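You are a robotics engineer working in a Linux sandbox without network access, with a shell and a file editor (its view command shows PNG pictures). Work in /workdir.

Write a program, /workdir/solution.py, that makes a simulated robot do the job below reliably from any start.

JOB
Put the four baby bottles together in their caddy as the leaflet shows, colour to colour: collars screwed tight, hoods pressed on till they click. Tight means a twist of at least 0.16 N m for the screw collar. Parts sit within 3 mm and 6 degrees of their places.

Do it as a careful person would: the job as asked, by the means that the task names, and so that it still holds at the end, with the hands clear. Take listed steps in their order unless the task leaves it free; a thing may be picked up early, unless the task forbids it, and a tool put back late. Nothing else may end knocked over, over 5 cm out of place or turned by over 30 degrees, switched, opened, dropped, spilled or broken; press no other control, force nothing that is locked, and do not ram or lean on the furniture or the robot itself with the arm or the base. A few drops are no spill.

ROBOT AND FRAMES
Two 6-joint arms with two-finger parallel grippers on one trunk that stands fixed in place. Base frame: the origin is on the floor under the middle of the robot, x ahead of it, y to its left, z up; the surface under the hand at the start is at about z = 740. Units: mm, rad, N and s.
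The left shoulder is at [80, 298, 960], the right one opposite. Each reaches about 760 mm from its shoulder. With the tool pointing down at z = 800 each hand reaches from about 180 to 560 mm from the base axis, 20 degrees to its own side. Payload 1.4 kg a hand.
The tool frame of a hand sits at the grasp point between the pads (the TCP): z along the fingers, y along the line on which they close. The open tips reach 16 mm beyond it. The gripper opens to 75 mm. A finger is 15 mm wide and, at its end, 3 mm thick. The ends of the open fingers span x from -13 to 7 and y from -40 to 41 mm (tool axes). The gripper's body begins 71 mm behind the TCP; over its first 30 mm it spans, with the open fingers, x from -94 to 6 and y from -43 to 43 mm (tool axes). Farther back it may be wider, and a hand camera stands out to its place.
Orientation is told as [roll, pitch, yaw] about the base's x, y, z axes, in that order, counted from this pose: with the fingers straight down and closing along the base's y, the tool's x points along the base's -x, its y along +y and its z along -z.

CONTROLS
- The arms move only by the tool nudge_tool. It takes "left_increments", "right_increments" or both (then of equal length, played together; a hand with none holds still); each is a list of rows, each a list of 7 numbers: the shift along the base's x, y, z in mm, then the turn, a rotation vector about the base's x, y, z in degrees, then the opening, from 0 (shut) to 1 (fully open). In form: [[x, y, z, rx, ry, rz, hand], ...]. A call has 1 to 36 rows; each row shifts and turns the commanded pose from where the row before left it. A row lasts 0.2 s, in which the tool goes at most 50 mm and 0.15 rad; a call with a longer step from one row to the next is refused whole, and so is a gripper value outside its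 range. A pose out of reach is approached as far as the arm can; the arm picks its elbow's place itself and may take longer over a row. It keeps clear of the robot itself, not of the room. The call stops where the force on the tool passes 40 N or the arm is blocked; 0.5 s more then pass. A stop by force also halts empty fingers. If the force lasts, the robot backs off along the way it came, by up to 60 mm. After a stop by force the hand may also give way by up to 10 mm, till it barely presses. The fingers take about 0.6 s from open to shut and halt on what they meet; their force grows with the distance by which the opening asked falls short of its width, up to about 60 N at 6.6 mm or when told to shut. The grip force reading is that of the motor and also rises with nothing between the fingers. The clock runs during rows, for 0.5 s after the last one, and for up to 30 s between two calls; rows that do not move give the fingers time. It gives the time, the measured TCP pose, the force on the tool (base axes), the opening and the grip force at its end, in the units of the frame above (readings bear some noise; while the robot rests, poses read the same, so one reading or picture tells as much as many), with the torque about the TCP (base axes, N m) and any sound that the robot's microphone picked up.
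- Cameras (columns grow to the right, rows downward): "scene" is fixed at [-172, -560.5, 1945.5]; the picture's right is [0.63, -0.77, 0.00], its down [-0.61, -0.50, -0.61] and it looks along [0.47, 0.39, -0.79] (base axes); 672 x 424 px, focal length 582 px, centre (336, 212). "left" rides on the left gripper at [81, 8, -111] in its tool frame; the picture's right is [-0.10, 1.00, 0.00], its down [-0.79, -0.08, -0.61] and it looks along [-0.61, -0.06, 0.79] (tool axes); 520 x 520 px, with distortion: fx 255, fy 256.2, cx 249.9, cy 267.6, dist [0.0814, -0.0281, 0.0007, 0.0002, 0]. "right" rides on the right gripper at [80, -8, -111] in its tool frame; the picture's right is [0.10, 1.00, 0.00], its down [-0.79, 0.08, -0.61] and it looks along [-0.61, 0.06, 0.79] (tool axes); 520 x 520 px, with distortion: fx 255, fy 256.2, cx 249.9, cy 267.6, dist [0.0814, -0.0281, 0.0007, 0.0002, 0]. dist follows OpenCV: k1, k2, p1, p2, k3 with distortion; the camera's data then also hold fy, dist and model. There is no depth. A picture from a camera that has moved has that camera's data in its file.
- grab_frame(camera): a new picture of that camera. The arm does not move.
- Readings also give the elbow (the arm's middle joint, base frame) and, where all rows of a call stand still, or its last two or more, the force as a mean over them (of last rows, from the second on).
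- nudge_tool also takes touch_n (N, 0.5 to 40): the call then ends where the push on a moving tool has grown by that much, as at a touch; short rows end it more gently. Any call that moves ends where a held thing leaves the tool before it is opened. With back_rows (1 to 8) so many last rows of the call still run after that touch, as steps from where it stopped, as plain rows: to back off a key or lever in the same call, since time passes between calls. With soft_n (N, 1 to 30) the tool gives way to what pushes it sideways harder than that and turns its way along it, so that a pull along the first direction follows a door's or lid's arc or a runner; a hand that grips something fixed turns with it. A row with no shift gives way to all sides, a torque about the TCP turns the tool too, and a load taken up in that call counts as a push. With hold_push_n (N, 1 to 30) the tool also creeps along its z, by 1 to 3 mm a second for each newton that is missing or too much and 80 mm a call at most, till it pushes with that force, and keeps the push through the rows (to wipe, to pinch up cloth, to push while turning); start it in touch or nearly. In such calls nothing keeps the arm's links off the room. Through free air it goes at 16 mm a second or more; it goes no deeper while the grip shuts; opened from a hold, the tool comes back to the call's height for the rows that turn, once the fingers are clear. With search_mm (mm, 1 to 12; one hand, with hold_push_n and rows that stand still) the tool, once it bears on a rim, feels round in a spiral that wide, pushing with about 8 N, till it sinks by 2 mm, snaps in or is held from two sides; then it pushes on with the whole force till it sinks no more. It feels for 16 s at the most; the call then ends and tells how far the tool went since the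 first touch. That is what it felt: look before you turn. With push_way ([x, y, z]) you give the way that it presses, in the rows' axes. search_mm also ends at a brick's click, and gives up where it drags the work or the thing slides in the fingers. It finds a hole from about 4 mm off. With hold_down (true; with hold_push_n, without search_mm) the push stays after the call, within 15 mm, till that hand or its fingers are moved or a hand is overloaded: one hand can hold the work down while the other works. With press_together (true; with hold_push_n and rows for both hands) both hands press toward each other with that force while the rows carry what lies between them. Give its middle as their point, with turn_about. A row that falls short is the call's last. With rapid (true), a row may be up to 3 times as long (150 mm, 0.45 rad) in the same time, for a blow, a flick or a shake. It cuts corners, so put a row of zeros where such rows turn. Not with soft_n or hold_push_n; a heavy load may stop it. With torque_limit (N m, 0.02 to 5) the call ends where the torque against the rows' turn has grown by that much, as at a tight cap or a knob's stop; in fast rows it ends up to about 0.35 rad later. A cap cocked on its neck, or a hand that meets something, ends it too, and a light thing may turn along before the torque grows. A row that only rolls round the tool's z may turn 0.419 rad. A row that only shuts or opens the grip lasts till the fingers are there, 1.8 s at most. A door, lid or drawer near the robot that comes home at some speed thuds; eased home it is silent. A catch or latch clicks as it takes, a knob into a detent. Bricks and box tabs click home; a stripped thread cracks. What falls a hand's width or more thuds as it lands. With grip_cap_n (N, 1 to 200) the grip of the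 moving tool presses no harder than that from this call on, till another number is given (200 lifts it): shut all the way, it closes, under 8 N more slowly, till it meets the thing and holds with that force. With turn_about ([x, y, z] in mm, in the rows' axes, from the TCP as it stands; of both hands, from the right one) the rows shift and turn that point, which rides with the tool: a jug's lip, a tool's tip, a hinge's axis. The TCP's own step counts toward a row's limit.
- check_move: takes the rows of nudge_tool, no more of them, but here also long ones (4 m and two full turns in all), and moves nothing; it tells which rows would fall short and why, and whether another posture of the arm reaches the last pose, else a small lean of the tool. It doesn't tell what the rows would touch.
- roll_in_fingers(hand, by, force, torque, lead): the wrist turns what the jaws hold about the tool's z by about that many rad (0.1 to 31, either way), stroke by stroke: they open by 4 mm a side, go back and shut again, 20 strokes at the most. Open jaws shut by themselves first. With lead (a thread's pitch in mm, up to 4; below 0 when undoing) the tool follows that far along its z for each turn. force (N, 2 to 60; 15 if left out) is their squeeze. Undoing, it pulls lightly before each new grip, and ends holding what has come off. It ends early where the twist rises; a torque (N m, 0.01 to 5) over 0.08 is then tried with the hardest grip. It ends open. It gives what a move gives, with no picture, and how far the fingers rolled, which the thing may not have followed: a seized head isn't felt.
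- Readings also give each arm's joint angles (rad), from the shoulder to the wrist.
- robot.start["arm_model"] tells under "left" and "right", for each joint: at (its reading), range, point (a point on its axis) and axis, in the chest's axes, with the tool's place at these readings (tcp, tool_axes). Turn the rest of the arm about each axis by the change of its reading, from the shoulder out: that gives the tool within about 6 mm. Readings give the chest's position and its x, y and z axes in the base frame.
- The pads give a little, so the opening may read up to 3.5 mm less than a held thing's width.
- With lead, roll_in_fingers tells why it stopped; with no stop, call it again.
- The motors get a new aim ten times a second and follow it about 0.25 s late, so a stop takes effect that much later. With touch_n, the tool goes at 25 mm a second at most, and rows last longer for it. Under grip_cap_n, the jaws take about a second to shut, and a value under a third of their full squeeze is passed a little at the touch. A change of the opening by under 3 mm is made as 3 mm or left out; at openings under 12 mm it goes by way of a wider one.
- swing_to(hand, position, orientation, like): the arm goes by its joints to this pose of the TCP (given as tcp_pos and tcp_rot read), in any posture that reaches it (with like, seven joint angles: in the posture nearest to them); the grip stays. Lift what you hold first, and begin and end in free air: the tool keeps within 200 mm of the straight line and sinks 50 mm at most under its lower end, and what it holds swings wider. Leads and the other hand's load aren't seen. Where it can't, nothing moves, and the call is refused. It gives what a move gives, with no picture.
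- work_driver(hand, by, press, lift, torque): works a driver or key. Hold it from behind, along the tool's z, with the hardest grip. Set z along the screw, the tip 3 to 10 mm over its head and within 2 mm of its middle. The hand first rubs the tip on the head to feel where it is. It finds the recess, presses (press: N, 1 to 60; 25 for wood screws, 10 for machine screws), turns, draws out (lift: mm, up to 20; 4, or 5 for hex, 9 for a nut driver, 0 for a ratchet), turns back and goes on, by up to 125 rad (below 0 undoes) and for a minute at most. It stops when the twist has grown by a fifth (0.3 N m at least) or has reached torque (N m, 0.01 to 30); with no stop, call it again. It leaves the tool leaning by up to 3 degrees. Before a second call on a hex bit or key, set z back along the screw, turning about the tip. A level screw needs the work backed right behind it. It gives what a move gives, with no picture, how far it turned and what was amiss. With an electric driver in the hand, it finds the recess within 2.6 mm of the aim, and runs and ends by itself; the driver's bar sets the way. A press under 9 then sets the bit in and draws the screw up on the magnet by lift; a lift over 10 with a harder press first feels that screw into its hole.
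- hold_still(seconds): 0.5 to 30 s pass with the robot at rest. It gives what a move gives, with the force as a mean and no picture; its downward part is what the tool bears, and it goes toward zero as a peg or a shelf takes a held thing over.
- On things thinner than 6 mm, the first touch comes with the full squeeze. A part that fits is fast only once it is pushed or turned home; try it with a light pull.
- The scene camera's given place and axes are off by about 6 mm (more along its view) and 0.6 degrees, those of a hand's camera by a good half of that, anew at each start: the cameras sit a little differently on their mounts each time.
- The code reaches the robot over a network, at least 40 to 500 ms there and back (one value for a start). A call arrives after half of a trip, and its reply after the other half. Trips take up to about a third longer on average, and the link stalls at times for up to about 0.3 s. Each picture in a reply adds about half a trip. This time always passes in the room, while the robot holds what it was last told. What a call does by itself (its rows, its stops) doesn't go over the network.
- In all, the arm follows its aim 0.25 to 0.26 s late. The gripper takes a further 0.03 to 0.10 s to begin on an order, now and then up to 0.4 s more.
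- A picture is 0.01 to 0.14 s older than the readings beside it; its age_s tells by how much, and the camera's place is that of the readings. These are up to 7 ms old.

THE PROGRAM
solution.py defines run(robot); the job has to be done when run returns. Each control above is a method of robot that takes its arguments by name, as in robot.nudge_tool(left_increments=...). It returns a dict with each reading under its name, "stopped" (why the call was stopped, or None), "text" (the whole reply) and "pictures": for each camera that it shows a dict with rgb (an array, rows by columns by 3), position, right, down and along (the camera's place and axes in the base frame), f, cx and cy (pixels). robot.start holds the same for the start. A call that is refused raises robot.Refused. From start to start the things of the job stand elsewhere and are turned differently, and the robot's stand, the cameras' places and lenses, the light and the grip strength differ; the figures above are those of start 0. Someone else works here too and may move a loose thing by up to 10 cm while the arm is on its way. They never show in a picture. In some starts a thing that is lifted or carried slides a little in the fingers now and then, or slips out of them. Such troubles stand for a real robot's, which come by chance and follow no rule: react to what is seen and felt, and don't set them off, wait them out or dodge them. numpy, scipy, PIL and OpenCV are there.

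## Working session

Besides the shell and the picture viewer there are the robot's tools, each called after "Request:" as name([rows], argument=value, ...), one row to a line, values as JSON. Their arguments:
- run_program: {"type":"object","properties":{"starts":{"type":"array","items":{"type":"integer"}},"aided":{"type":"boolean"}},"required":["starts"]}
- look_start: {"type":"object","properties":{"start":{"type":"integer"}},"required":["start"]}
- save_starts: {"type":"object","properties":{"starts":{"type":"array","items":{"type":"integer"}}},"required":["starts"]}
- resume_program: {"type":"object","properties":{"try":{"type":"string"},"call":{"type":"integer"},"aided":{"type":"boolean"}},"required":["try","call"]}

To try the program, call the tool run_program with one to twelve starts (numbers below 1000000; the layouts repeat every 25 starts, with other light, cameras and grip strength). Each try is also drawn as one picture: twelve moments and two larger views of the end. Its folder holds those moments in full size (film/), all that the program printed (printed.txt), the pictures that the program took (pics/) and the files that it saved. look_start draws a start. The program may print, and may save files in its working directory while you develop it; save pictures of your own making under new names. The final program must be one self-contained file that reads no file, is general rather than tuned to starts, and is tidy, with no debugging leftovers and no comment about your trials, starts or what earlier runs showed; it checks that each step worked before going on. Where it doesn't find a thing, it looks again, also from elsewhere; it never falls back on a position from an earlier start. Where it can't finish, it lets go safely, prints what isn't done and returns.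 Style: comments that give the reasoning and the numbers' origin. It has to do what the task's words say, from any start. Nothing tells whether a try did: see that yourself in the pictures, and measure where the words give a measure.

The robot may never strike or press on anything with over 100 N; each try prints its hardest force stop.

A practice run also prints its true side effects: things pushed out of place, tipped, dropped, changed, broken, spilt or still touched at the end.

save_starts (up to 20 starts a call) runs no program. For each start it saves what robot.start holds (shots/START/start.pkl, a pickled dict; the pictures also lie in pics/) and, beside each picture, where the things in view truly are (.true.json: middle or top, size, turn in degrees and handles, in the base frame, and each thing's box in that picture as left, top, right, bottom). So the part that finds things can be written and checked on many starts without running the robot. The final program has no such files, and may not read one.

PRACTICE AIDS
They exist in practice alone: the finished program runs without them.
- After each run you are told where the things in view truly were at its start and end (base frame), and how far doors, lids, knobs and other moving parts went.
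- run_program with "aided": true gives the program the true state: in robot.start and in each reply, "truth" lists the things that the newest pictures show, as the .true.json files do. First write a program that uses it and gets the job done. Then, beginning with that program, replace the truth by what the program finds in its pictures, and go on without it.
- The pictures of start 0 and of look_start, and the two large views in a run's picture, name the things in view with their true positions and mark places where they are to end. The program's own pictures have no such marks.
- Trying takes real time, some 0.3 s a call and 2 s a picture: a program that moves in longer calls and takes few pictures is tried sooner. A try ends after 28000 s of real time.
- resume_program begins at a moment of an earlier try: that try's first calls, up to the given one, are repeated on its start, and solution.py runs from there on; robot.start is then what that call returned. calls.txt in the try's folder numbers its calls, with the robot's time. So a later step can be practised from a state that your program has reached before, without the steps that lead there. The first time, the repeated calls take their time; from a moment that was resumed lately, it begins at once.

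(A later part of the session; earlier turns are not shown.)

Request:
run_program(starts=[8,9,10,11,13,14,15,16,17,18,19,20], aided=true)

```text
start 8: the program ran to its end; ended at 2838 s after 1341 calls; force stops 0; side effects: none; picture: runs/052_start8/film.png
truly, at the start (base frame, mm): bottle caddy middle [536.0, -75.0, 756.0], turned -88.0 degrees; baby bottle middle [349.0, 65.0, 790.0], turned 152.0 degrees; vent tube middle [442.0, -265.0, 753.0], turned 98.0 degrees; teat middle [436.0, 38.0, 760.0], turned 70.0 degrees; baby bottle middle [487.0, 324.0, 790.0], turned -51.0 degrees; vent tube middle [520.0, -536.0, 753.0], turned 93.0 degrees; teat middle [533.0, -360.0, 760.0], turned -100.0 degrees; baby bottle middle [538.0, 154.0, 790.0], turned -66.0 degrees; vent tube middle [307.0, -362.0, 753.0], turned 104.0 degrees; teat middle [415.0, -63.0, 760.0], turned 155.0 degrees; baby bottle middle [679.0, 131.0, 790.0], turned -54.0 degrees; vent tube middle [242.0, -513.0, 753.0], turned 138.0 degrees; teat middle [649.0, -442.0, 760.0], turned -47.0 degrees; screw collar middle [303.0, -205.0, 749.0], turned 39.0 degrees; bottle hood middle [237.0, 118.0, 764.0], turned 138.0 degrees; screw collar middle [444.0, -352.0, 749.0], turned -72.0 degrees
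truly, at the end (base frame, mm): bottle caddy middle [507.0, -85.0, 756.0], turned -77.0 degrees; baby bottle middle [479.0, 33.0, 798.0], turned 168.0 degrees; baby bottle middle [536.0, -205.0, 798.0], turned -148.0 degrees; screw collar middle [479.0, 33.0, 846.0], turned -89.0 degrees; bottle hood middle [479.0, 33.0, 873.0], turned -90.0 degrees; screw collar middle [499.0, -44.0, 846.0], turned -85.0 degrees; bottle hood middle [499.0, -44.0, 874.0], turned -172.0 degrees; bottle hood middle [518.0, -124.0, 873.0], turned 6.0 degrees; bottle hood middle [536.0, -205.0, 873.0], turned 177.0 degrees; drying stand middle [438.0, -460.0, 780.0], turned -87.0 degrees; folded t-shirt middle [348.0, 856.0, 770.0], turned -89.0 degrees; folded t-shirt middle [353.0, 861.0, 750.0], turned -91.0 degrees
Trying again: the blue vent does not go down on its seat.
Trying again: the yellow collar is not where it was.
END calls 1341 clock 2838 real 1932 wait 1644

start 9: the program ran to its end; ended at 2370 s after 1152 calls; force stops 0; side effects: none; picture: runs/052_start9/film.png
truly, at the start (base frame, mm): bottle caddy middle [482.0, 60.0, 756.0], turned -90.0 degrees; baby bottle middle [376.0, 113.0, 790.0], turned -151.0 degrees; vent tube middle [327.0, -59.0, 753.0], turned -76.0 degrees; teat middle [404.0, -169.0, 760.0], turned 17.0 degrees; baby bottle middle [208.0, 344.0, 790.0], turned -135.0 degrees; vent tube middle [327.0, -244.0, 753.0], turned 54.0 degrees; teat middle [457.0, -416.0, 760.0], turned -106.0 degrees; baby bottle middle [344.0, 320.0, 790.0], turned 77.0 degrees; vent tube middle [368.0, -16.0, 753.0], turned 96.0 degrees; teat middle [575.0, 62.0, 760.0], turned 48.0 degrees; baby bottle middle [609.0, 427.0, 790.0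], turned -15.0 degrees; vent tube middle [653.0, -230.0, 753.0], turned -76.0 degrees; teat middle [715.0, -243.0, 760.0], turned -124.0 degrees; screw collar middle [239.0, -212.0, 749.0], turned 37.0 degrees; bottle hood middle [308.0, 471.0, 764.0], turned -166.0 degrees; screw collar middle [602.0, -324.0, 749.0], turned 68.0 degrees
truly, at the end (base frame, mm): bottle caddy middle [482.0, 60.0, 756.0], turned -90.0 degrees; baby bottle middle [481.0, 183.0, 798.0], turned -84.0 degrees; baby bottle middle [482.0, 100.0, 798.0], turned -152.0 degrees; baby bottle middle [483.0, 19.0, 798.0], turned 33.0 degrees; baby bottle middle [481.0, -63.0, 798.0], turned 74.0 degrees; vent tube middle [481.0, -63.0, 816.0], turned -53.0 degrees; screw collar middle [481.0, 183.0, 846.0], turned 30.0 degrees; bottle hood middle [481.0, 183.0, 873.0], turned 141.0 degrees; screw collar middle [482.0, 100.0, 846.0], turned -14.0 degrees; bottle hood middle [482.0, 100.0, 873.0], turned -61.0 degrees; screw collar middle [483.0, 19.0, 846.0], turned 66.0 degrees; bottle hood middle [483.0, 19.0, 873.0], turned 173.0 degrees; screw collar middle [481.0, -63.0, 846.0], turned 144.0 degrees; bottle hood middle [481.0, -63.0, 873.0], turned -59.0 degrees; drying stand middle [423.0, -323.0, 780.0], turned -90.0 degrees
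Trying again: the left arm stopped: out of reach.
Trying again: the right arm stopped: something is in the way.
END calls 1152 clock 2370 real 1686 wait 1408

start 10: the program ran to its end; ended at 1573 s after 810 calls; force stops 0; side effects: none; picture: runs/052_start10/film.png
truly, at the start (base frame, mm): bottle caddy middle [612.0, -35.0, 756.0], turned -80.0 degrees; baby bottle middle [459.0, 403.0, 790.0], turned 92.0 degrees; vent tube middle [434.0, -370.0, 755.0], turned -167.0 degrees; teat middle [450.0, -33.0, 760.0], turned -107.0 degrees; baby bottle middle [457.0, 209.0, 790.0], turned -93.0 degrees; vent tube middle [555.0, -501.0, 753.0], turned -21.0 degrees; teat middle [487.0, -246.0, 760.0], turned -172.0 degrees; baby bottle middle [378.0, 235.0, 790.0], turned -178.0 degrees; vent tube middle [636.0, -483.0, 753.0], turned -70.0 degrees; teat middle [728.0, -379.0, 760.0], turned -76.0 degrees; baby bottle middle [528.0, 321.0, 790.0], turned 31.0 degrees; vent tube middle [365.0, -531.0, 753.0], turned 123.0 degrees; teat middle [450.0, -543.0, 760.0], turned -160.0 degrees; screw collar middle [350.0, -334.0, 749.0], turned 94.0 degrees; bottle hood middle [613.0, 302.0, 764.0], turned 170.0 degrees; screw collar middle [455.0, -151.0, 749.0], turned -2.0 degrees
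truly, at the end (base frame, mm): bottle caddy middle [572.0, -31.0, 756.0], turned -70.0 degrees; baby bottle middle [529.0, 86.0, 798.0], turned 54.0 degrees; vent tube middle [558.0, 6.0, 816.0], turned -35.0 degrees; teat middle [528.0, 86.0, 870.0], turned -96.0 degrees; baby bottle middle [559.0, 6.0, 798.0], turned 112.0 degrees; vent tube middle [613.0, -145.0, 816.0], turned 66.0 degrees; teat middle [613.0, -145.0, 870.0], turned -165.0 degrees; baby bottle middle [587.0, -68.0, 798.0], turned 146.0 degrees; vent tube middle [587.0, -68.0, 816.0], turned 160.0 degrees; teat middle [558.0, 6.0, 870.0], turned 177.0 degrees; baby bottle middle [613.0, -146.0, 798.0], turned -26.0 degrees; vent tube middle [528.0, 87.0, 816.0], turned 63.0 degrees; teat middle [587.0, -69.0, 870.0], turned -133.0 degrees; screw collar middle [350.0, -334.0, 749.0], turned 94.0 degrees; bottle hood middle [613.0, 302.0, 764.0], turned 170.0 degrees; screw collar middle [559.0, 6.0, 847.0], turned 56.0 degrees
Trying again: no arm can turn the pink collar.
Trying again: no arm can turn the pink collar.
Trying again: no arm can turn the pink collar.
Trying again: no arm can turn the pink collar.
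Trying again: no arm can turn the pink collar.
Trying again: no arm can turn the pink collar.
Trying again: no arm can turn the pink collar.
Trying again: no arm can turn the pink collar.
Trying again: no arm can turn the pink collar.
Trying again: no arm can turn the pink collar.
Trying again: no arm can turn the pink collar.
Trying again: no arm can turn the pink collar.
Trying again: no arm can turn the pink collar.
Trying again: no arm can turn the pink collar.
Trying again: no arm can turn the pink collar.
Trying again: no arm can turn the pink collar.
Trying again: no arm can turn the pink collar.
Trying again: no arm can turn the pink collar.
Trying again: no arm can turn the pink collar.
Trying again: no arm can turn the pink collar.
Giving up: too many tries went wrong.
Not done on the teal bottle: collar, hood.
Not done on the pink bottle: collar, hood.
Not done on the yellow bottle: hood.
Not done on the purple bottle: collar, hood.
END calls 810 clock 1572 real 1100 wait 918

start 11: the program ran to its end; ended at 2970 s after 1397 calls; force stops 0; side effects: none; picture: runs/052_start11/film.png
truly, at the start (base frame, mm): bottle caddy middle [574.0, 129.0, 756.0], turned -93.0 degrees; baby bottle middle [412.0, 385.0, 790.0], turned 55.0 degrees; vent tube middle [579.0, -98.0, 753.0], turned 25.0 degrees; teat middle [464.0, 29.0, 760.0], turned -103.0 degrees; baby bottle middle [455.0, 234.0, 790.0], turned -141.0 degrees; vent tube middle [487.0, -250.0, 753.0], turned 104.0 degrees; teat middle [380.0, 57.0, 760.0], turned -121.0 degrees; baby bottle middle [526.0, 406.0, 790.0], turned 5.0 degrees; vent tube middle [499.0, -369.0, 753.0], turned -84.0 degrees; teat middle [675.0, 73.0, 760.0], turned 171.0 degrees; baby bottle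 middle [653.0, 550.0, 790.0], turned 51.0 degrees; vent tube middle [693.0, -302.0, 753.0], turned -26.0 degrees; teat middle [696.0, -135.0, 760.0], turned -140.0 degrees; screw collar middle [380.0, -58.0, 749.0], turned -66.0 degrees; bottle hood middle [451.0, 141.0, 764.0], turned 90.0 degrees; screw collar middle [624.0, -201.0, 749.0], turned 3.0 degrees
truly, at the end (base frame, mm): bottle caddy middle [540.0, 142.0, 756.0], turned -107.0 degrees; baby bottle middle [578.0, 258.0, 798.0], turned -175.0 degrees; vent tube middle [554.0, 179.0, 816.0], turned 35.0 degrees; baby bottle middle [554.0, 180.0, 798.0], turned -132.0 degrees; vent tube middle [578.0, 257.0, 816.0], turned -122.0 degrees; baby bottle middle [529.0, 101.0, 798.0], turned 12.0 degrees; vent tube middle [505.0, 24.0, 816.0], turned -50.0 degrees; baby bottle middle [504.0, 24.0, 798.0], turned 136.0 degrees; vent tube middle [529.0, 101.0, 816.0], turned 160.0 degrees; screw collar middle [578.0, 258.0, 846.0], turned -89.0 degrees; bottle hood middle [578.0, 258.0, 873.0], turned 105.0 degrees; screw collar middle [554.0, 180.0, 846.0], turned -31.0 degrees; bottle hood middle [554.0, 180.0, 873.0], turned 169.0 degrees; screw collar middle [529.0, 101.0, 846.0], turned 77.0 degrees; bottle hood middle [529.0, 101.0, 873.0], turned -10.0 degrees; screw collar middle [504.0, 24.0, 846.0], turned -81.0 degrees
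Trying again: the left arm stopped: stopped in row 5 (left hand): the held thing left the tool; the commanded pose is now the measured one.
Trying again: the left arm stopped: something is in the way.
Trying again: the right arm stopped: something is in the way.
Trying again: the left arm stopped: something is in the way.
Trying again: the right arm stopped: something is in the way.
Trying again: the right arm stopped: something is in the way.
Trying again: the tan teat is not where it was.
END calls 1397 clock 2970 real 1919 wait 1664

start 13: the program ran to its end; ended at 2627 s after 1253 calls; force stops 0; side effects: none; picture: runs/052_start13/film.png
truly, at the start (base frame, mm): bottle caddy middle [547.0, 109.0, 756.0], turned 80.0 degrees; baby bottle middle [733.0, 399.0, 790.0], turned -177.0 degrees; vent tube middle [269.0, 44.0, 753.0], turned -15.0 degrees; teat middle [381.0, 239.0, 760.0], turned -2.0 degrees; baby bottle middle [326.0, 145.0, 790.0], turned -89.0 degrees; vent tube middle [592.0, -221.0, 755.0], turned 171.0 degrees; teat middle [473.0, -109.0, 760.0], turned 47.0 degrees; baby bottle middle [505.0, 577.0, 790.0], turned -142.0 degrees; vent tube middle [440.0, -362.0, 753.0], turned 118.0 degrees; teat middle [301.0, -366.0, 760.0], turned -178.0 degrees; baby bottle middle [427.0, 377.0, 790.0], turned -75.0 degrees; vent tube middle [611.0, -379.0, 753.0], turned -131.0 degrees; teat middle [664.0, -194.0, 760.0], turned 178.0 degrees; screw collar middle [315.0, -236.0, 749.0], turned 78.0 degrees; bottle hood middle [550.0, 433.0, 764.0], turned 28.0 degrees; screw collar middle [400.0, -184.0, 749.0], turned 95.0 degrees
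truly, at the end (base frame, mm): bottle caddy middle [515.0, 110.0, 756.0], turned 70.0 degrees; baby bottle middle [475.0, -6.0, 798.0], turned -172.0 degrees; vent tube middle [502.0, 72.0, 816.0], turned 64.0 degrees; baby bottle middle [502.0, 72.0, 798.0], turned -95.0 degrees; vent tube middle [558.0, 226.0, 816.0], turned -83.0 degrees; baby bottle middle [528.0, 149.0, 798.0], turned -98.0 degrees; vent tube middle [474.0, -6.0, 816.0], turned 152.0 degrees; baby bottle middle [558.0, 226.0, 798.0], turned 11.0 degrees; vent tube middle [528.0, 149.0, 816.0], turned -177.0 degrees; screw collar middle [475.0, -6.0, 846.0], turned 12.0 degrees; bottle hood middle [475.0, -6.0, 873.0], turned -9.0 degrees; screw collar middle [502.0, 72.0, 846.0], turned -8.0 degrees; bottle hood middle [502.0, 72.0, 873.0], turned -149.0 degrees; screw collar middle [528.0, 149.0, 846.0], turned 164.0 degrees; bottle hood middle [528.0, 149.0, 873.0], turned 36.0 degrees; screw collar middle [558.0, 226.0, 846.0], turned 107.0 degrees
Trying again: the left arm stopped: something is in the way.
Trying again: the pink collar does not go down on its seat.
END calls 1253 clock 2626 real 1769 wait 1510

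start 14: the program ran to its end; ended at 3368 s after 1621 calls; force stops 0; side effects: none; picture: runs/052_start14/film.png
truly, at the start (base frame, mm): bottle caddy middle [583.0, -7.0, 756.0], turned -96.0 degrees; baby bottle middle [715.0, 451.0, 790.0], turned 17.0 degrees; vent tube middle [729.0, -264.0, 753.0], turned -22.0 degrees; teat middle [609.0, -223.0, 760.0], turned -53.0 degrees; baby bottle middle [497.0, 272.0, 790.0], turned -48.0 degrees; vent tube middle [600.0, -318.0, 753.0], turned 110.0 degrees; teat middle [360.0, -283.0, 760.0], turned 180.0 degrees; baby bottle middle [665.0, 262.0, 790.0], turned -123.0 degrees; vent tube middle [434.0, -481.0, 753.0], turned -118.0 degrees; teat middle [540.0, -229.0, 760.0], turned -102.0 degrees; baby bottle middle [355.0, 71.0, 790.0], turned 20.0 degrees; vent tube middle [548.0, -451.0, 753.0], turned -42.0 degrees; teat middle [621.0, -460.0, 760.0], turned -87.0 degrees; screw collar middle [464.0, -20.0, 749.0], turned -41.0 degrees; bottle hood middle [445.0, 405.0, 764.0], turned -99.0 degrees; screw collar middle [442.0, -294.0, 749.0], turned 88.0 degrees
truly, at the end (base frame, mm): bottle caddy middle [543.0, -4.0, 756.0], turned -82.0 degrees; baby bottle middle [526.0, 118.0, 798.0], turned 21.0 degrees; baby bottle middle [538.0, 36.0, 798.0], turned -79.0 degrees; vent tube middle [526.0, 118.0, 816.0], turned -165.0 degrees; bottle hood middle [445.0, 405.0, 764.0], turned -99.0 degrees; bottle hood middle [403.0, 321.0, 764.0], turned 114.0 degrees; bottle hood middle [424.0, 526.0, 764.0], turned 135.0 degrees; bottle hood middle [435.0, 87.0, 764.0], turned -86.0 degrees; drying stand middle [522.0, -375.0, 780.0], turned -90.0 degrees
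Trying again: the tan teat is not where it was.
Trying again: the fingers closed to 24 mm on the tan teat.
Trying again: the yellow collar is not where it was.
Trying again: the yellow collar is not rightly in the fingers.
Trying again: the pink collar does not go down on its seat.
Trying again: the pink collar is not rightly in the fingers.
Trying again: the pink collar is not where it was.
Trying again: a collar is missing.
Trying again: a collar is missing.
Trying again: a collar is missing.
Trying again: a collar is missing.
Trying again: a collar is missing.
Trying again: a collar is missing.
Trying again: a collar is missing.
Trying again: a collar is missing.
Trying again: a collar is missing.
Trying again: a collar is missing.
Trying again: a collar is missing.
Trying again: a collar is missing.
Trying again: a collar is missing.
Giving up: too many tries went wrong.
Not done on the teal bottle: hood.
Not done on the pink bottle: collar, hood.
Not done on the yellow bottle: hood.
Not done on the purple bottle: hood.
END calls 1621 clock 3368 real 2055 wait 1729

start 15: the program ran to its end; ended at 1906 s after 987 calls; force stops 0; side effects: none; picture: runs/052_start15/film.png
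truly, at the start (base frame, mm): bottle caddy middle [532.0, 10.0, 756.0], turned -90.0 degrees; baby bottle middle [557.0, 498.0, 790.0], turned -59.0 degrees; vent tube middle [419.0, -496.0, 753.0], turned -160.0 degrees; teat middle [493.0, -238.0, 760.0], turned -175.0 degrees; baby bottle middle [559.0, 333.0, 790.0], turned 19.0 degrees; vent tube middle [488.0, -497.0, 755.0], turned 10.0 degrees; teat middle [393.0, -123.0, 760.0], turned -179.0 degrees; baby bottle middle [502.0, 242.0, 790.0], turned 72.0 degrees; vent tube middle [597.0, -236.0, 753.0], turned -133.0 degrees; teat middle [619.0, -293.0, 760.0], turned -106.0 degrees; baby bottle middle [806.0, 329.0, 790.0], turned 125.0 degrees; vent tube middle [522.0, -342.0, 753.0], turned -41.0 degrees; teat middle [615.0, -155.0, 760.0], turned 162.0 degrees; screw collar middle [305.0, -294.0, 749.0], turned -21.0 degrees; bottle hood middle [434.0, 397.0, 764.0], turned -26.0 degrees; screw collar middle [406.0, -219.0, 749.0], turned 149.0 degrees
truly, at the end (base frame, mm): bottle caddy middle [502.0, 7.0, 756.0], turned -93.0 degrees; baby bottle middle [509.0, 128.0, 798.0], turned 0.0 degrees; teat middle [495.0, -116.0, 870.0], turned -158.0 degrees; baby bottle middle [506.0, 47.0, 798.0], turned 35.0 degrees; vent tube middle [510.0, 127.0, 816.0], turned -146.0 degrees; teat middle [510.0, 128.0, 870.0], turned -48.0 degrees; baby bottle middle [501.0, -34.0, 798.0], turned -48.0 degrees; vent tube middle [501.0, -34.0, 816.0], turned 91.0 degrees; teat middle [501.0, -34.0, 870.0], turned -153.0 degrees; baby bottle middle [495.0, -115.0, 798.0], turned 110.0 degrees; vent tube middle [506.0, 47.0, 816.0], turned -144.0 degrees; teat middle [506.0, 47.0, 870.0], turned -115.0 degrees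; screw collar middle [509.0, 128.0, 846.0], turned -43.0 degrees; bottle hood middle [434.0, 397.0, 764.0], turned -26.0 degrees; screw collar middle [506.0, 47.0, 846.0], turned 48.0 degrees; screw collar middle [501.0, -34.0, 846.0], turned -153.0 degrees
Trying again: the right arm stopped: something is in the way.
Trying again: the yellow collar does not go down on its seat.
Trying again: there is no way to bring the purple collar.
Trying again: there is no way to bring the purple collar.
Trying again: there is no way to bring the purple collar.
Trying again: there is no way to bring the purple collar.
Trying again: there is no way to bring the purple collar.
Trying again: there is no way to bring the purple collar.
Trying again: there is no way to bring the purple collar.
Trying again: there is no way to bring the purple collar.
Trying again: there is no way to bring the purple collar.
Trying again: there is no way to bring the purple collar.
Trying again: there is no way to bring the purple collar.
Trying again: there is no way to bring the purple collar.
Trying again: there is no way to bring the purple collar.
Trying again: there is no way to bring the purple collar.
Trying again: there is no way to bring the purple collar.
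Trying again: there is no way to bring the purple collar.
Trying again: there is no way to bring the purple collar.
Trying again: there is no way to bring the purple collar.
Giving up: too many tries went wrong.
Not done on the teal bottle: hood.
Not done on the pink bottle: hood.
Not done on the yellow bottle: hood.
Not done on the purple bottle: collar, hood.
END calls 987 clock 1906 real 1426 wait 1138

start 16: the program ran to its end; ended at 922 s after 358 calls; force stops 0; side effects: none; picture: runs/052_start16/film.png
truly, at the start (base frame, mm): bottle caddy middle [532.0, -40.0, 756.0], turned -90.0 degrees; baby bottle middle [633.0, 161.0, 790.0], turned -117.0 degrees; vent tube middle [520.0, -525.0, 753.0], turned 122.0 degrees; teat middle [650.0, -373.0, 760.0], turned -55.0 degrees; baby bottle middle [372.0, 268.0, 790.0], turned 58.0 degrees; vent tube middle [430.0, -513.0, 753.0], turned 8.0 degrees; teat middle [490.0, -339.0, 760.0], turned 4.0 degrees; baby bottle middle [408.0, 158.0, 790.0], turned -29.0 degrees; vent tube middle [422.0, -338.0, 753.0], turned -130.0 degrees; teat middle [573.0, -311.0, 760.0], turned 163.0 degrees; baby bottle middle [543.0, 211.0, 790.0], turned -170.0 degrees; vent tube middle [615.0, -467.0, 753.0], turned 50.0 degrees; teat middle [766.0, -288.0, 760.0], turned -25.0 degrees; screw collar middle [288.0, -367.0, 749.0], turned 74.0 degrees; bottle hood middle [285.0, 99.0, 764.0], turned 79.0 degrees; screw collar middle [414.0, -152.0, 749.0], turned -151.0 degrees
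truly, at the end (base frame, mm): bottle caddy middle [496.0, -54.0, 756.0], turned -67.0 degrees; baby bottle middle [446.0, 60.0, 798.0], turned -132.0 degrees; vent tube middle [447.0, 59.0, 816.0], turned 125.0 degrees; teat middle [650.0, -373.0, 760.0], turned -55.0 degrees; baby bottle middle [478.0, -15.0, 798.0], turned 28.0 degrees; vent tube middle [478.0, -15.0, 816.0], turned 98.0 degrees; teat middle [490.0, -339.0, 760.0], turned 4.0 degrees; baby bottle middle [511.0, -92.0, 798.0], turned -51.0 degrees; vent tube middle [511.0, -93.0, 816.0], turned 35.0 degrees; teat middle [573.0, -311.0, 760.0], turned 163.0 degrees; baby bottle middle [543.0, -168.0, 798.0], turned -177.0 degrees; vent tube middle [615.0, -467.0, 753.0], turned 50.0 degrees; teat middle [766.0, -288.0, 760.0], turned -25.0 degrees; screw collar middle [288.0, -367.0, 749.0], turned 74.0 degrees; bottle hood middle [285.0, 99.0, 764.0], turned 79.0 degrees; screw collar middle [414.0, -152.0, 749.0], turned -151.0 degrees
Trying again: there is no way to bring the blue vent.
Trying again: there is no way to bring the blue vent.
Trying again: there is no way to bring the blue vent.
Trying again: there is no way to bring the blue vent.
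Trying again: there is no way to bring the blue vent.
Trying again: there is no way to bring the blue vent.
Trying again: there is no way to bring the blue vent.
Trying again: there is no way to bring the blue vent.
Trying again: there is no way to bring the blue vent.
Trying again: there is no way to bring the blue vent.
Trying again: there is no way to bring the blue vent.
Trying again: there is no way to bring the blue vent.
Trying again: there is no way to bring the blue vent.
Trying again: there is no way to bring the blue vent.
Trying again: there is no way to bring the blue vent.
Trying again: there is no way to bring the blue vent.
Trying again: there is no way to bring the blue vent.
Trying again: there is no way to bring the blue vent.
Giving up: too many tries went wrong.
Not done on the teal bottle: teat, collar, hood.
Not done on the pink bottle: teat, collar, hood.
Not done on the yellow bottle: teat, collar, hood.
Not done on the purple bottle: vent, teat, collar, hood.
END calls 358 clock 922 real 839 wait 381

start 17: the program ran to its end; ended at 398 s after 161 calls; force stops 0; side effects: none; picture: runs/052_start17/film.png
truly, at the start (base frame, mm): bottle caddy middle [501.0, 47.0, 756.0], turned -96.0 degrees; baby bottle middle [643.0, 516.0, 790.0], turned 146.0 degrees; vent tube middle [518.0, -271.0, 753.0], turned -123.0 degrees; teat middle [655.0, -177.0, 760.0], turned 166.0 degrees; baby bottle middle [378.0, 219.0, 790.0], turned 178.0 degrees; vent tube middle [415.0, -219.0, 753.0], turned -31.0 degrees; teat middle [392.0, 132.0, 760.0], turned -7.0 degrees; baby bottle middle [445.0, 418.0, 790.0], turned 140.0 degrees; vent tube middle [613.0, -316.0, 753.0], turned 50.0 degrees; teat middle [424.0, -410.0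, 760.0], turned 90.0 degrees; baby bottle middle [444.0, 548.0, 790.0], turned -82.0 degrees; vent tube middle [315.0, -164.0, 753.0], turned -62.0 degrees; teat middle [601.0, -16.0, 760.0], turned 89.0 degrees; screw collar middle [301.0, -307.0, 749.0], turned 101.0 degrees; bottle hood middle [262.0, 239.0, 764.0], turned -137.0 degrees; screw collar middle [740.0, -180.0, 749.0], turned -20.0 degrees
truly, at the end (base frame, mm): bottle caddy middle [504.0, 131.0, 756.0], turned -96.0 degrees; baby bottle middle [643.0, 516.0, 790.0], turned 146.0 degrees; vent tube middle [518.0, -271.0, 753.0], turned -123.0 degrees; teat middle [655.0, -177.0, 760.0], turned 166.0 degrees; baby bottle middle [378.0, 219.0, 790.0], turned 178.0 degrees; vent tube middle [415.0, -219.0, 753.0], turned -31.0 degrees; teat middle [392.0, 132.0, 760.0], turned -7.0 degrees; baby bottle middle [445.0, 418.0, 790.0], turned 140.0 degrees; vent tube middle [613.0, -316.0, 753.0], turned 50.0 degrees; teat middle [424.0, -410.0, 760.0], turned 90.0 degrees; baby bottle middle [444.0, 548.0, 790.0], turned -82.0 degrees; vent tube middle [315.0, -164.0, 753.0], turned -62.0 degrees; teat middle [601.0, -16.0, 760.0], turned 89.0 degrees; screw collar middle [301.0, -307.0, 749.0], turned 101.0 degrees; bottle hood middle [262.0, 239.0, 764.0], turned -137.0 degrees; screw collar middle [740.0, -180.0, 749.0], turned -20.0 degrees
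Trying again: the purple cup is not where it was.
Trying again: the pink cup is not where it was.
Trying again: the yellow cup is not where it was.
Trying again: the yellow cup is not where it was.
Trying again: the pink cup is not where it was.
Trying again: the pink cup is not where it was.
Trying again: the yellow cup is not where it was.
Trying again: the yellow cup is not where it was.
Trying again: the pink cup is not where it was.
Trying again: the pink cup is not where it was.
Trying again: the yellow cup is not where it was.
Trying again: the pink cup is not where it was.
Trying again: the yellow cup is not where it was.
Trying again: the yellow cup is not where it was.
Trying again: the yellow cup is not where it was.
Trying again: the pink cup is not where it was.
Trying again: the yellow cup is not where it was.
Trying again: the teal cup is not where it was.
Trying again: the purple cup is not where it was.
Trying again: the teal cup is not where it was.
Giving up: too many tries went wrong.
Not done on the teal bottle: bottle, vent, teat, collar, hood.
Not done on the pink bottle: bottle, vent, teat, collar, hood.
Not done on the yellow bottle: bottle, vent, teat, collar, hood.
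Not done on the purple bottle: bottle, vent, teat, collar, hood.
END calls 161 clock 398 real 232 wait 166

start 18: the program ran to its end; ended at 1085 s after 470 calls; force stops 0; side effects: none; picture: runs/052_start18/film.png
truly, at the start (base frame, mm): bottle caddy middle [520.0, 75.0, 756.0], turned -89.0 degrees; baby bottle middle [557.0, 360.0, 790.0], turned -158.0 degrees; vent tube middle [368.0, -251.0, 753.0], turned -179.0 degrees; teat middle [442.0, -158.0, 760.0], turned 23.0 degrees; baby bottle middle [404.0, 267.0, 790.0], turned 19.0 degrees; vent tube middle [410.0, -237.0, 753.0], turned 19.0 degrees; teat middle [647.0, -244.0, 760.0], turned 67.0 degrees; baby bottle middle [335.0, 465.0, 790.0], turned 107.0 degrees; vent tube middle [691.0, -365.0, 753.0], turned -105.0 degrees; teat middle [625.0, -61.0, 760.0], turned 106.0 degrees; baby bottle middle [459.0, 439.0, 790.0], turned -170.0 degrees; vent tube middle [289.0, -330.0, 753.0], turned 154.0 degrees; teat middle [566.0, -264.0, 760.0], turned 55.0 degrees; screw collar middle [377.0, 61.0, 749.0], turned -21.0 degrees; bottle hood middle [412.0, 181.0, 764.0], turned 174.0 degrees; screw collar middle [573.0, -152.0, 749.0], turned 77.0 degrees
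truly, at the end (base frame, mm): bottle caddy middle [501.0, 81.0, 756.0], turned -88.0 degrees; baby bottle middle [496.0, 205.0, 798.0], turned -173.0 degrees; vent tube middle [505.0, -40.0, 816.0], turned 105.0 degrees; teat middle [442.0, -158.0, 760.0], turned 23.0 degrees; baby bottle middle [499.0, 122.0, 798.0], turned -4.0 degrees; vent tube middle [502.0, 41.0, 816.0], turned -56.0 degrees; teat middle [647.0, -244.0, 760.0], turned 67.0 degrees; baby bottle middle [502.0, 42.0, 798.0], turned 33.0 degrees; vent tube middle [691.0, -365.0, 753.0], turned -105.0 degrees; teat middle [625.0, -61.0, 760.0], turned 106.0 degrees; baby bottle middle [506.0, -41.0, 798.0], turned 115.0 degrees; vent tube middle [499.0, 122.0, 816.0], turned 144.0 degrees; teat middle [566.0, -264.0, 760.0], turned 55.0 degrees; screw collar middle [573.0, -152.0, 749.0], turned 77.0 degrees; screw collar middle [416.0, -68.0, 749.0], turned -74.0 degrees; screw collar middle [302.0, -119.0, 749.0], turned -38.0 degrees
Trying again: there is no way to bring the blue vent.
Trying again: there is no way to bring the blue vent.
Trying again: there is no way to bring the blue vent.
Trying again: there is no way to bring the blue vent.
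Trying again: there is no way to bring the blue vent.
Trying again: there is no way to bring the blue vent.
Trying again: there is no way to bring the blue vent.
Trying again: there is no way to bring the blue vent.
Trying again: there is no way to bring the blue vent.
Trying again: there is no way to bring the blue vent.
Trying again: there is no way to bring the blue vent.
Trying again: there is no way to bring the blue vent.
Trying again: there is no way to bring the blue vent.
Trying again: there is no way to bring the blue vent.
Trying again: there is no way to bring the blue vent.
Trying again: there is no way to bring the blue vent.
Trying again: there is no way to bring the blue vent.
Giving up: too many tries went wrong.
Not done on the teal bottle: vent, teat, collar, hood.
Not done on the pink bottle: teat, collar, hood.
Not done on the yellow bottle: teat, collar, hood.
Not done on the purple bottle: teat, collar, hood.
END calls 470 clock 1085 real 894 wait 463

start 19: the program ran to its end; ended at 1172 s after 513 calls; force stops 0; side effects: none; picture: runs/052_start19/film.png
truly, at the start (base frame, mm): bottle caddy middle [476.0, -91.0, 756.0], turned -89.0 degrees; baby bottle middle [519.0, 135.0, 790.0], turned 79.0 degrees; vent tube middle [269.0, -513.0, 753.0], turned -152.0 degrees; teat middle [561.0, -35.0, 760.0], turned -109.0 degrees; baby bottle middle [521.0, 231.0, 790.0], turned 26.0 degrees; vent tube middle [371.0, -387.0, 753.0], turned -135.0 degrees; teat middle [638.0, -320.0, 760.0], turned -25.0 degrees; baby bottle middle [305.0, 93.0, 790.0], turned 110.0 degrees; vent tube middle [593.0, -495.0, 753.0], turned 62.0 degrees; teat middle [385.0, -107.0, 760.0], turned 58.0 degrees; baby bottle middle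 [631.0, 337.0, 790.0], turned 176.0 degrees; vent tube middle [569.0, -587.0, 753.0], turned -168.0 degrees; teat middle [640.0, -403.0, 760.0], turned 135.0 degrees; screw collar middle [249.0, -389.0, 749.0], turned 39.0 degrees; bottle hood middle [426.0, 159.0, 764.0], turned -6.0 degrees; screw collar middle [473.0, -565.0, 749.0], turned -112.0 degrees
truly, at the end (base frame, mm): baby bottle middle [474.0, 33.0, 798.0], turned 72.0 degrees; teat middle [561.0, -35.0, 760.0], turned -109.0 degrees; teat middle [638.0, -320.0, 760.0], turned -25.0 degrees; vent tube middle [593.0, -495.0, 753.0], turned 62.0 degrees; teat middle [385.0, -107.0, 760.0], turned 58.0 degrees; teat middle [640.0, -403.0, 760.0], turned 135.0 degrees; screw collar middle [249.0, -389.0, 749.0], turned 39.0 degrees; bottle hood middle [426.0, 159.0, 764.0], turned -6.0 degrees; screw collar middle [473.0, -565.0, 749.0], turned -112.0 degrees; bottle hood middle [310.0, 271.0, 764.0], turned -150.0 degrees; screw collar middle [255.0, -191.0, 749.0], turned -37.0 degrees; bottle hood middle [354.0, -10.0, 764.0], turned 141.0 degrees; screw collar middle [363.0, -242.0, 749.0], turned 111.0 degrees; bottle hood middle [340.0, 367.0, 764.0], turned 141.0 degrees; drying stand middle [439.0, -474.0, 780.0], turned -91.0 degrees; folded t-shirt middle [348.0, 856.0, 770.0], turned -89.0 degrees
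Trying again: the blue vent is not where it was.
Trying again: the blue vent is not where it was.
Trying again: the blue vent is not where it was.
Trying again: the blue vent is not where it was.
Trying again: the blue vent is not where it was.
Trying again: the blue vent is not where it was.
Trying again: the blue vent is not where it was.
Trying again: the blue vent is not where it was.
Trying again: the blue vent is not where it was.
Trying again: the blue vent is not where it was.
Trying again: the blue vent is not where it was.
Trying again: the blue vent is not where it was.
Trying again: the blue vent is not where it was.
Trying again: the blue vent is not where it was.
Trying again: the blue vent is not where it was.
Giving up: too many tries went wrong.
Not done on the teal bottle: vent, teat, collar, hood.
Not done on the pink bottle: teat, collar, hood.
Not done on the yellow bottle: teat, collar, hood.
Not done on the purple bottle: teat, collar, hood.
END calls 513 clock 1172 real 891 wait 481

start 20: the program ran to its end; ended at 2033 s after 1071 calls; force stops 0; side effects: none; picture: runs/052_start20/film.png
truly, at the start (base frame, mm): bottle caddy middle [510.0, 31.0, 756.0], turned -78.0 degrees; baby bottle middle [275.0, 57.0, 790.0], turned 11.0 degrees; vent tube middle [361.0, -182.0, 753.0], turned -74.0 degrees; teat middle [676.0, -353.0, 760.0], turned 166.0 degrees; baby bottle middle [717.0, 362.0, 790.0], turned 33.0 degrees; vent tube middle [358.0, -120.0, 753.0], turned 140.0 degrees; teat middle [688.0, -260.0, 760.0], turned 162.0 degrees; baby bottle middle [451.0, 332.0, 790.0], turned -150.0 degrees; vent tube middle [417.0, -480.0, 753.0], turned 63.0 degrees; teat middle [594.0, -201.0, 760.0], turned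 20.0 degrees; baby bottle middle [566.0, 427.0, 790.0], turned -40.0 degrees; vent tube middle [341.0, -259.0, 753.0], turned 72.0 degrees; teat middle [505.0, -207.0, 760.0], turned 160.0 degrees; screw collar middle [247.0, -228.0, 749.0], turned 87.0 degrees; bottle hood middle [429.0, 435.0, 764.0], turned 67.0 degrees; screw collar middle [281.0, -104.0, 749.0], turned -5.0 degrees
truly, at the end (base frame, mm): bottle caddy middle [479.0, 10.0, 756.0], turned -98.0 degrees; baby bottle middle [497.0, 131.0, 798.0], turned 78.0 degrees; vent tube middle [461.0, -113.0, 816.0], turned 113.0 degrees; baby bottle middle [483.0, 51.0, 798.0], turned 169.0 degrees; vent tube middle [474.0, -28.0, 816.0], turned 111.0 degrees; baby bottle middle [474.0, -29.0, 798.0], turned -162.0 degrees; baby bottle middle [460.0, -112.0, 798.0], turned -13.0 degrees; screw collar middle [497.0, 131.0, 846.0], turned 60.0 degrees; bottle hood middle [497.0, 131.0, 874.0], turned 22.0 degrees; screw collar middle [483.0, 51.0, 846.0], turned 9.0 degrees; bottle hood middle [483.0, 51.0, 873.0], turned -7.0 degrees; screw collar middle [474.0, -29.0, 846.0], turned -57.0 degrees; bottle hood middle [474.0, -29.0, 873.0], turned -57.0 degrees; screw collar middle [460.0, -112.0, 846.0], turned 167.0 degrees; bottle hood middle [460.0, -112.0, 873.0], turned 132.0 degrees; drying stand middle [422.0, -325.0, 780.0], turned -90.0 degrees
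Trying again: the teal bottle is not where it was.
Trying again: the right arm stopped: out of reach.
END calls 1071 clock 2033 real 1481 wait 1242
```

```bash
cd /workdir; ls; wc -l src/*.py; nproc
```

```text
__pycache__
build.py
carries.py
crop.py
dev.py
devmain.py
e1.py
ed.py
inhand.py
kin.py
last.sh
lg
main.py
mont.py
pics
prof.pkl
py
rp.py
runs
shots
slides.py
solution.py
src
start0
tmp
vis.py
wrap.py
   195 src/1_base.py
   355 src/2_vision.py
   431 src/3_map.py
   185 src/4_room.py
   216 src/5_arm.py
   175 src/6_plan.py
   310 src/7_bench.py
   363 src/8_job.py
  2230 total
2
```

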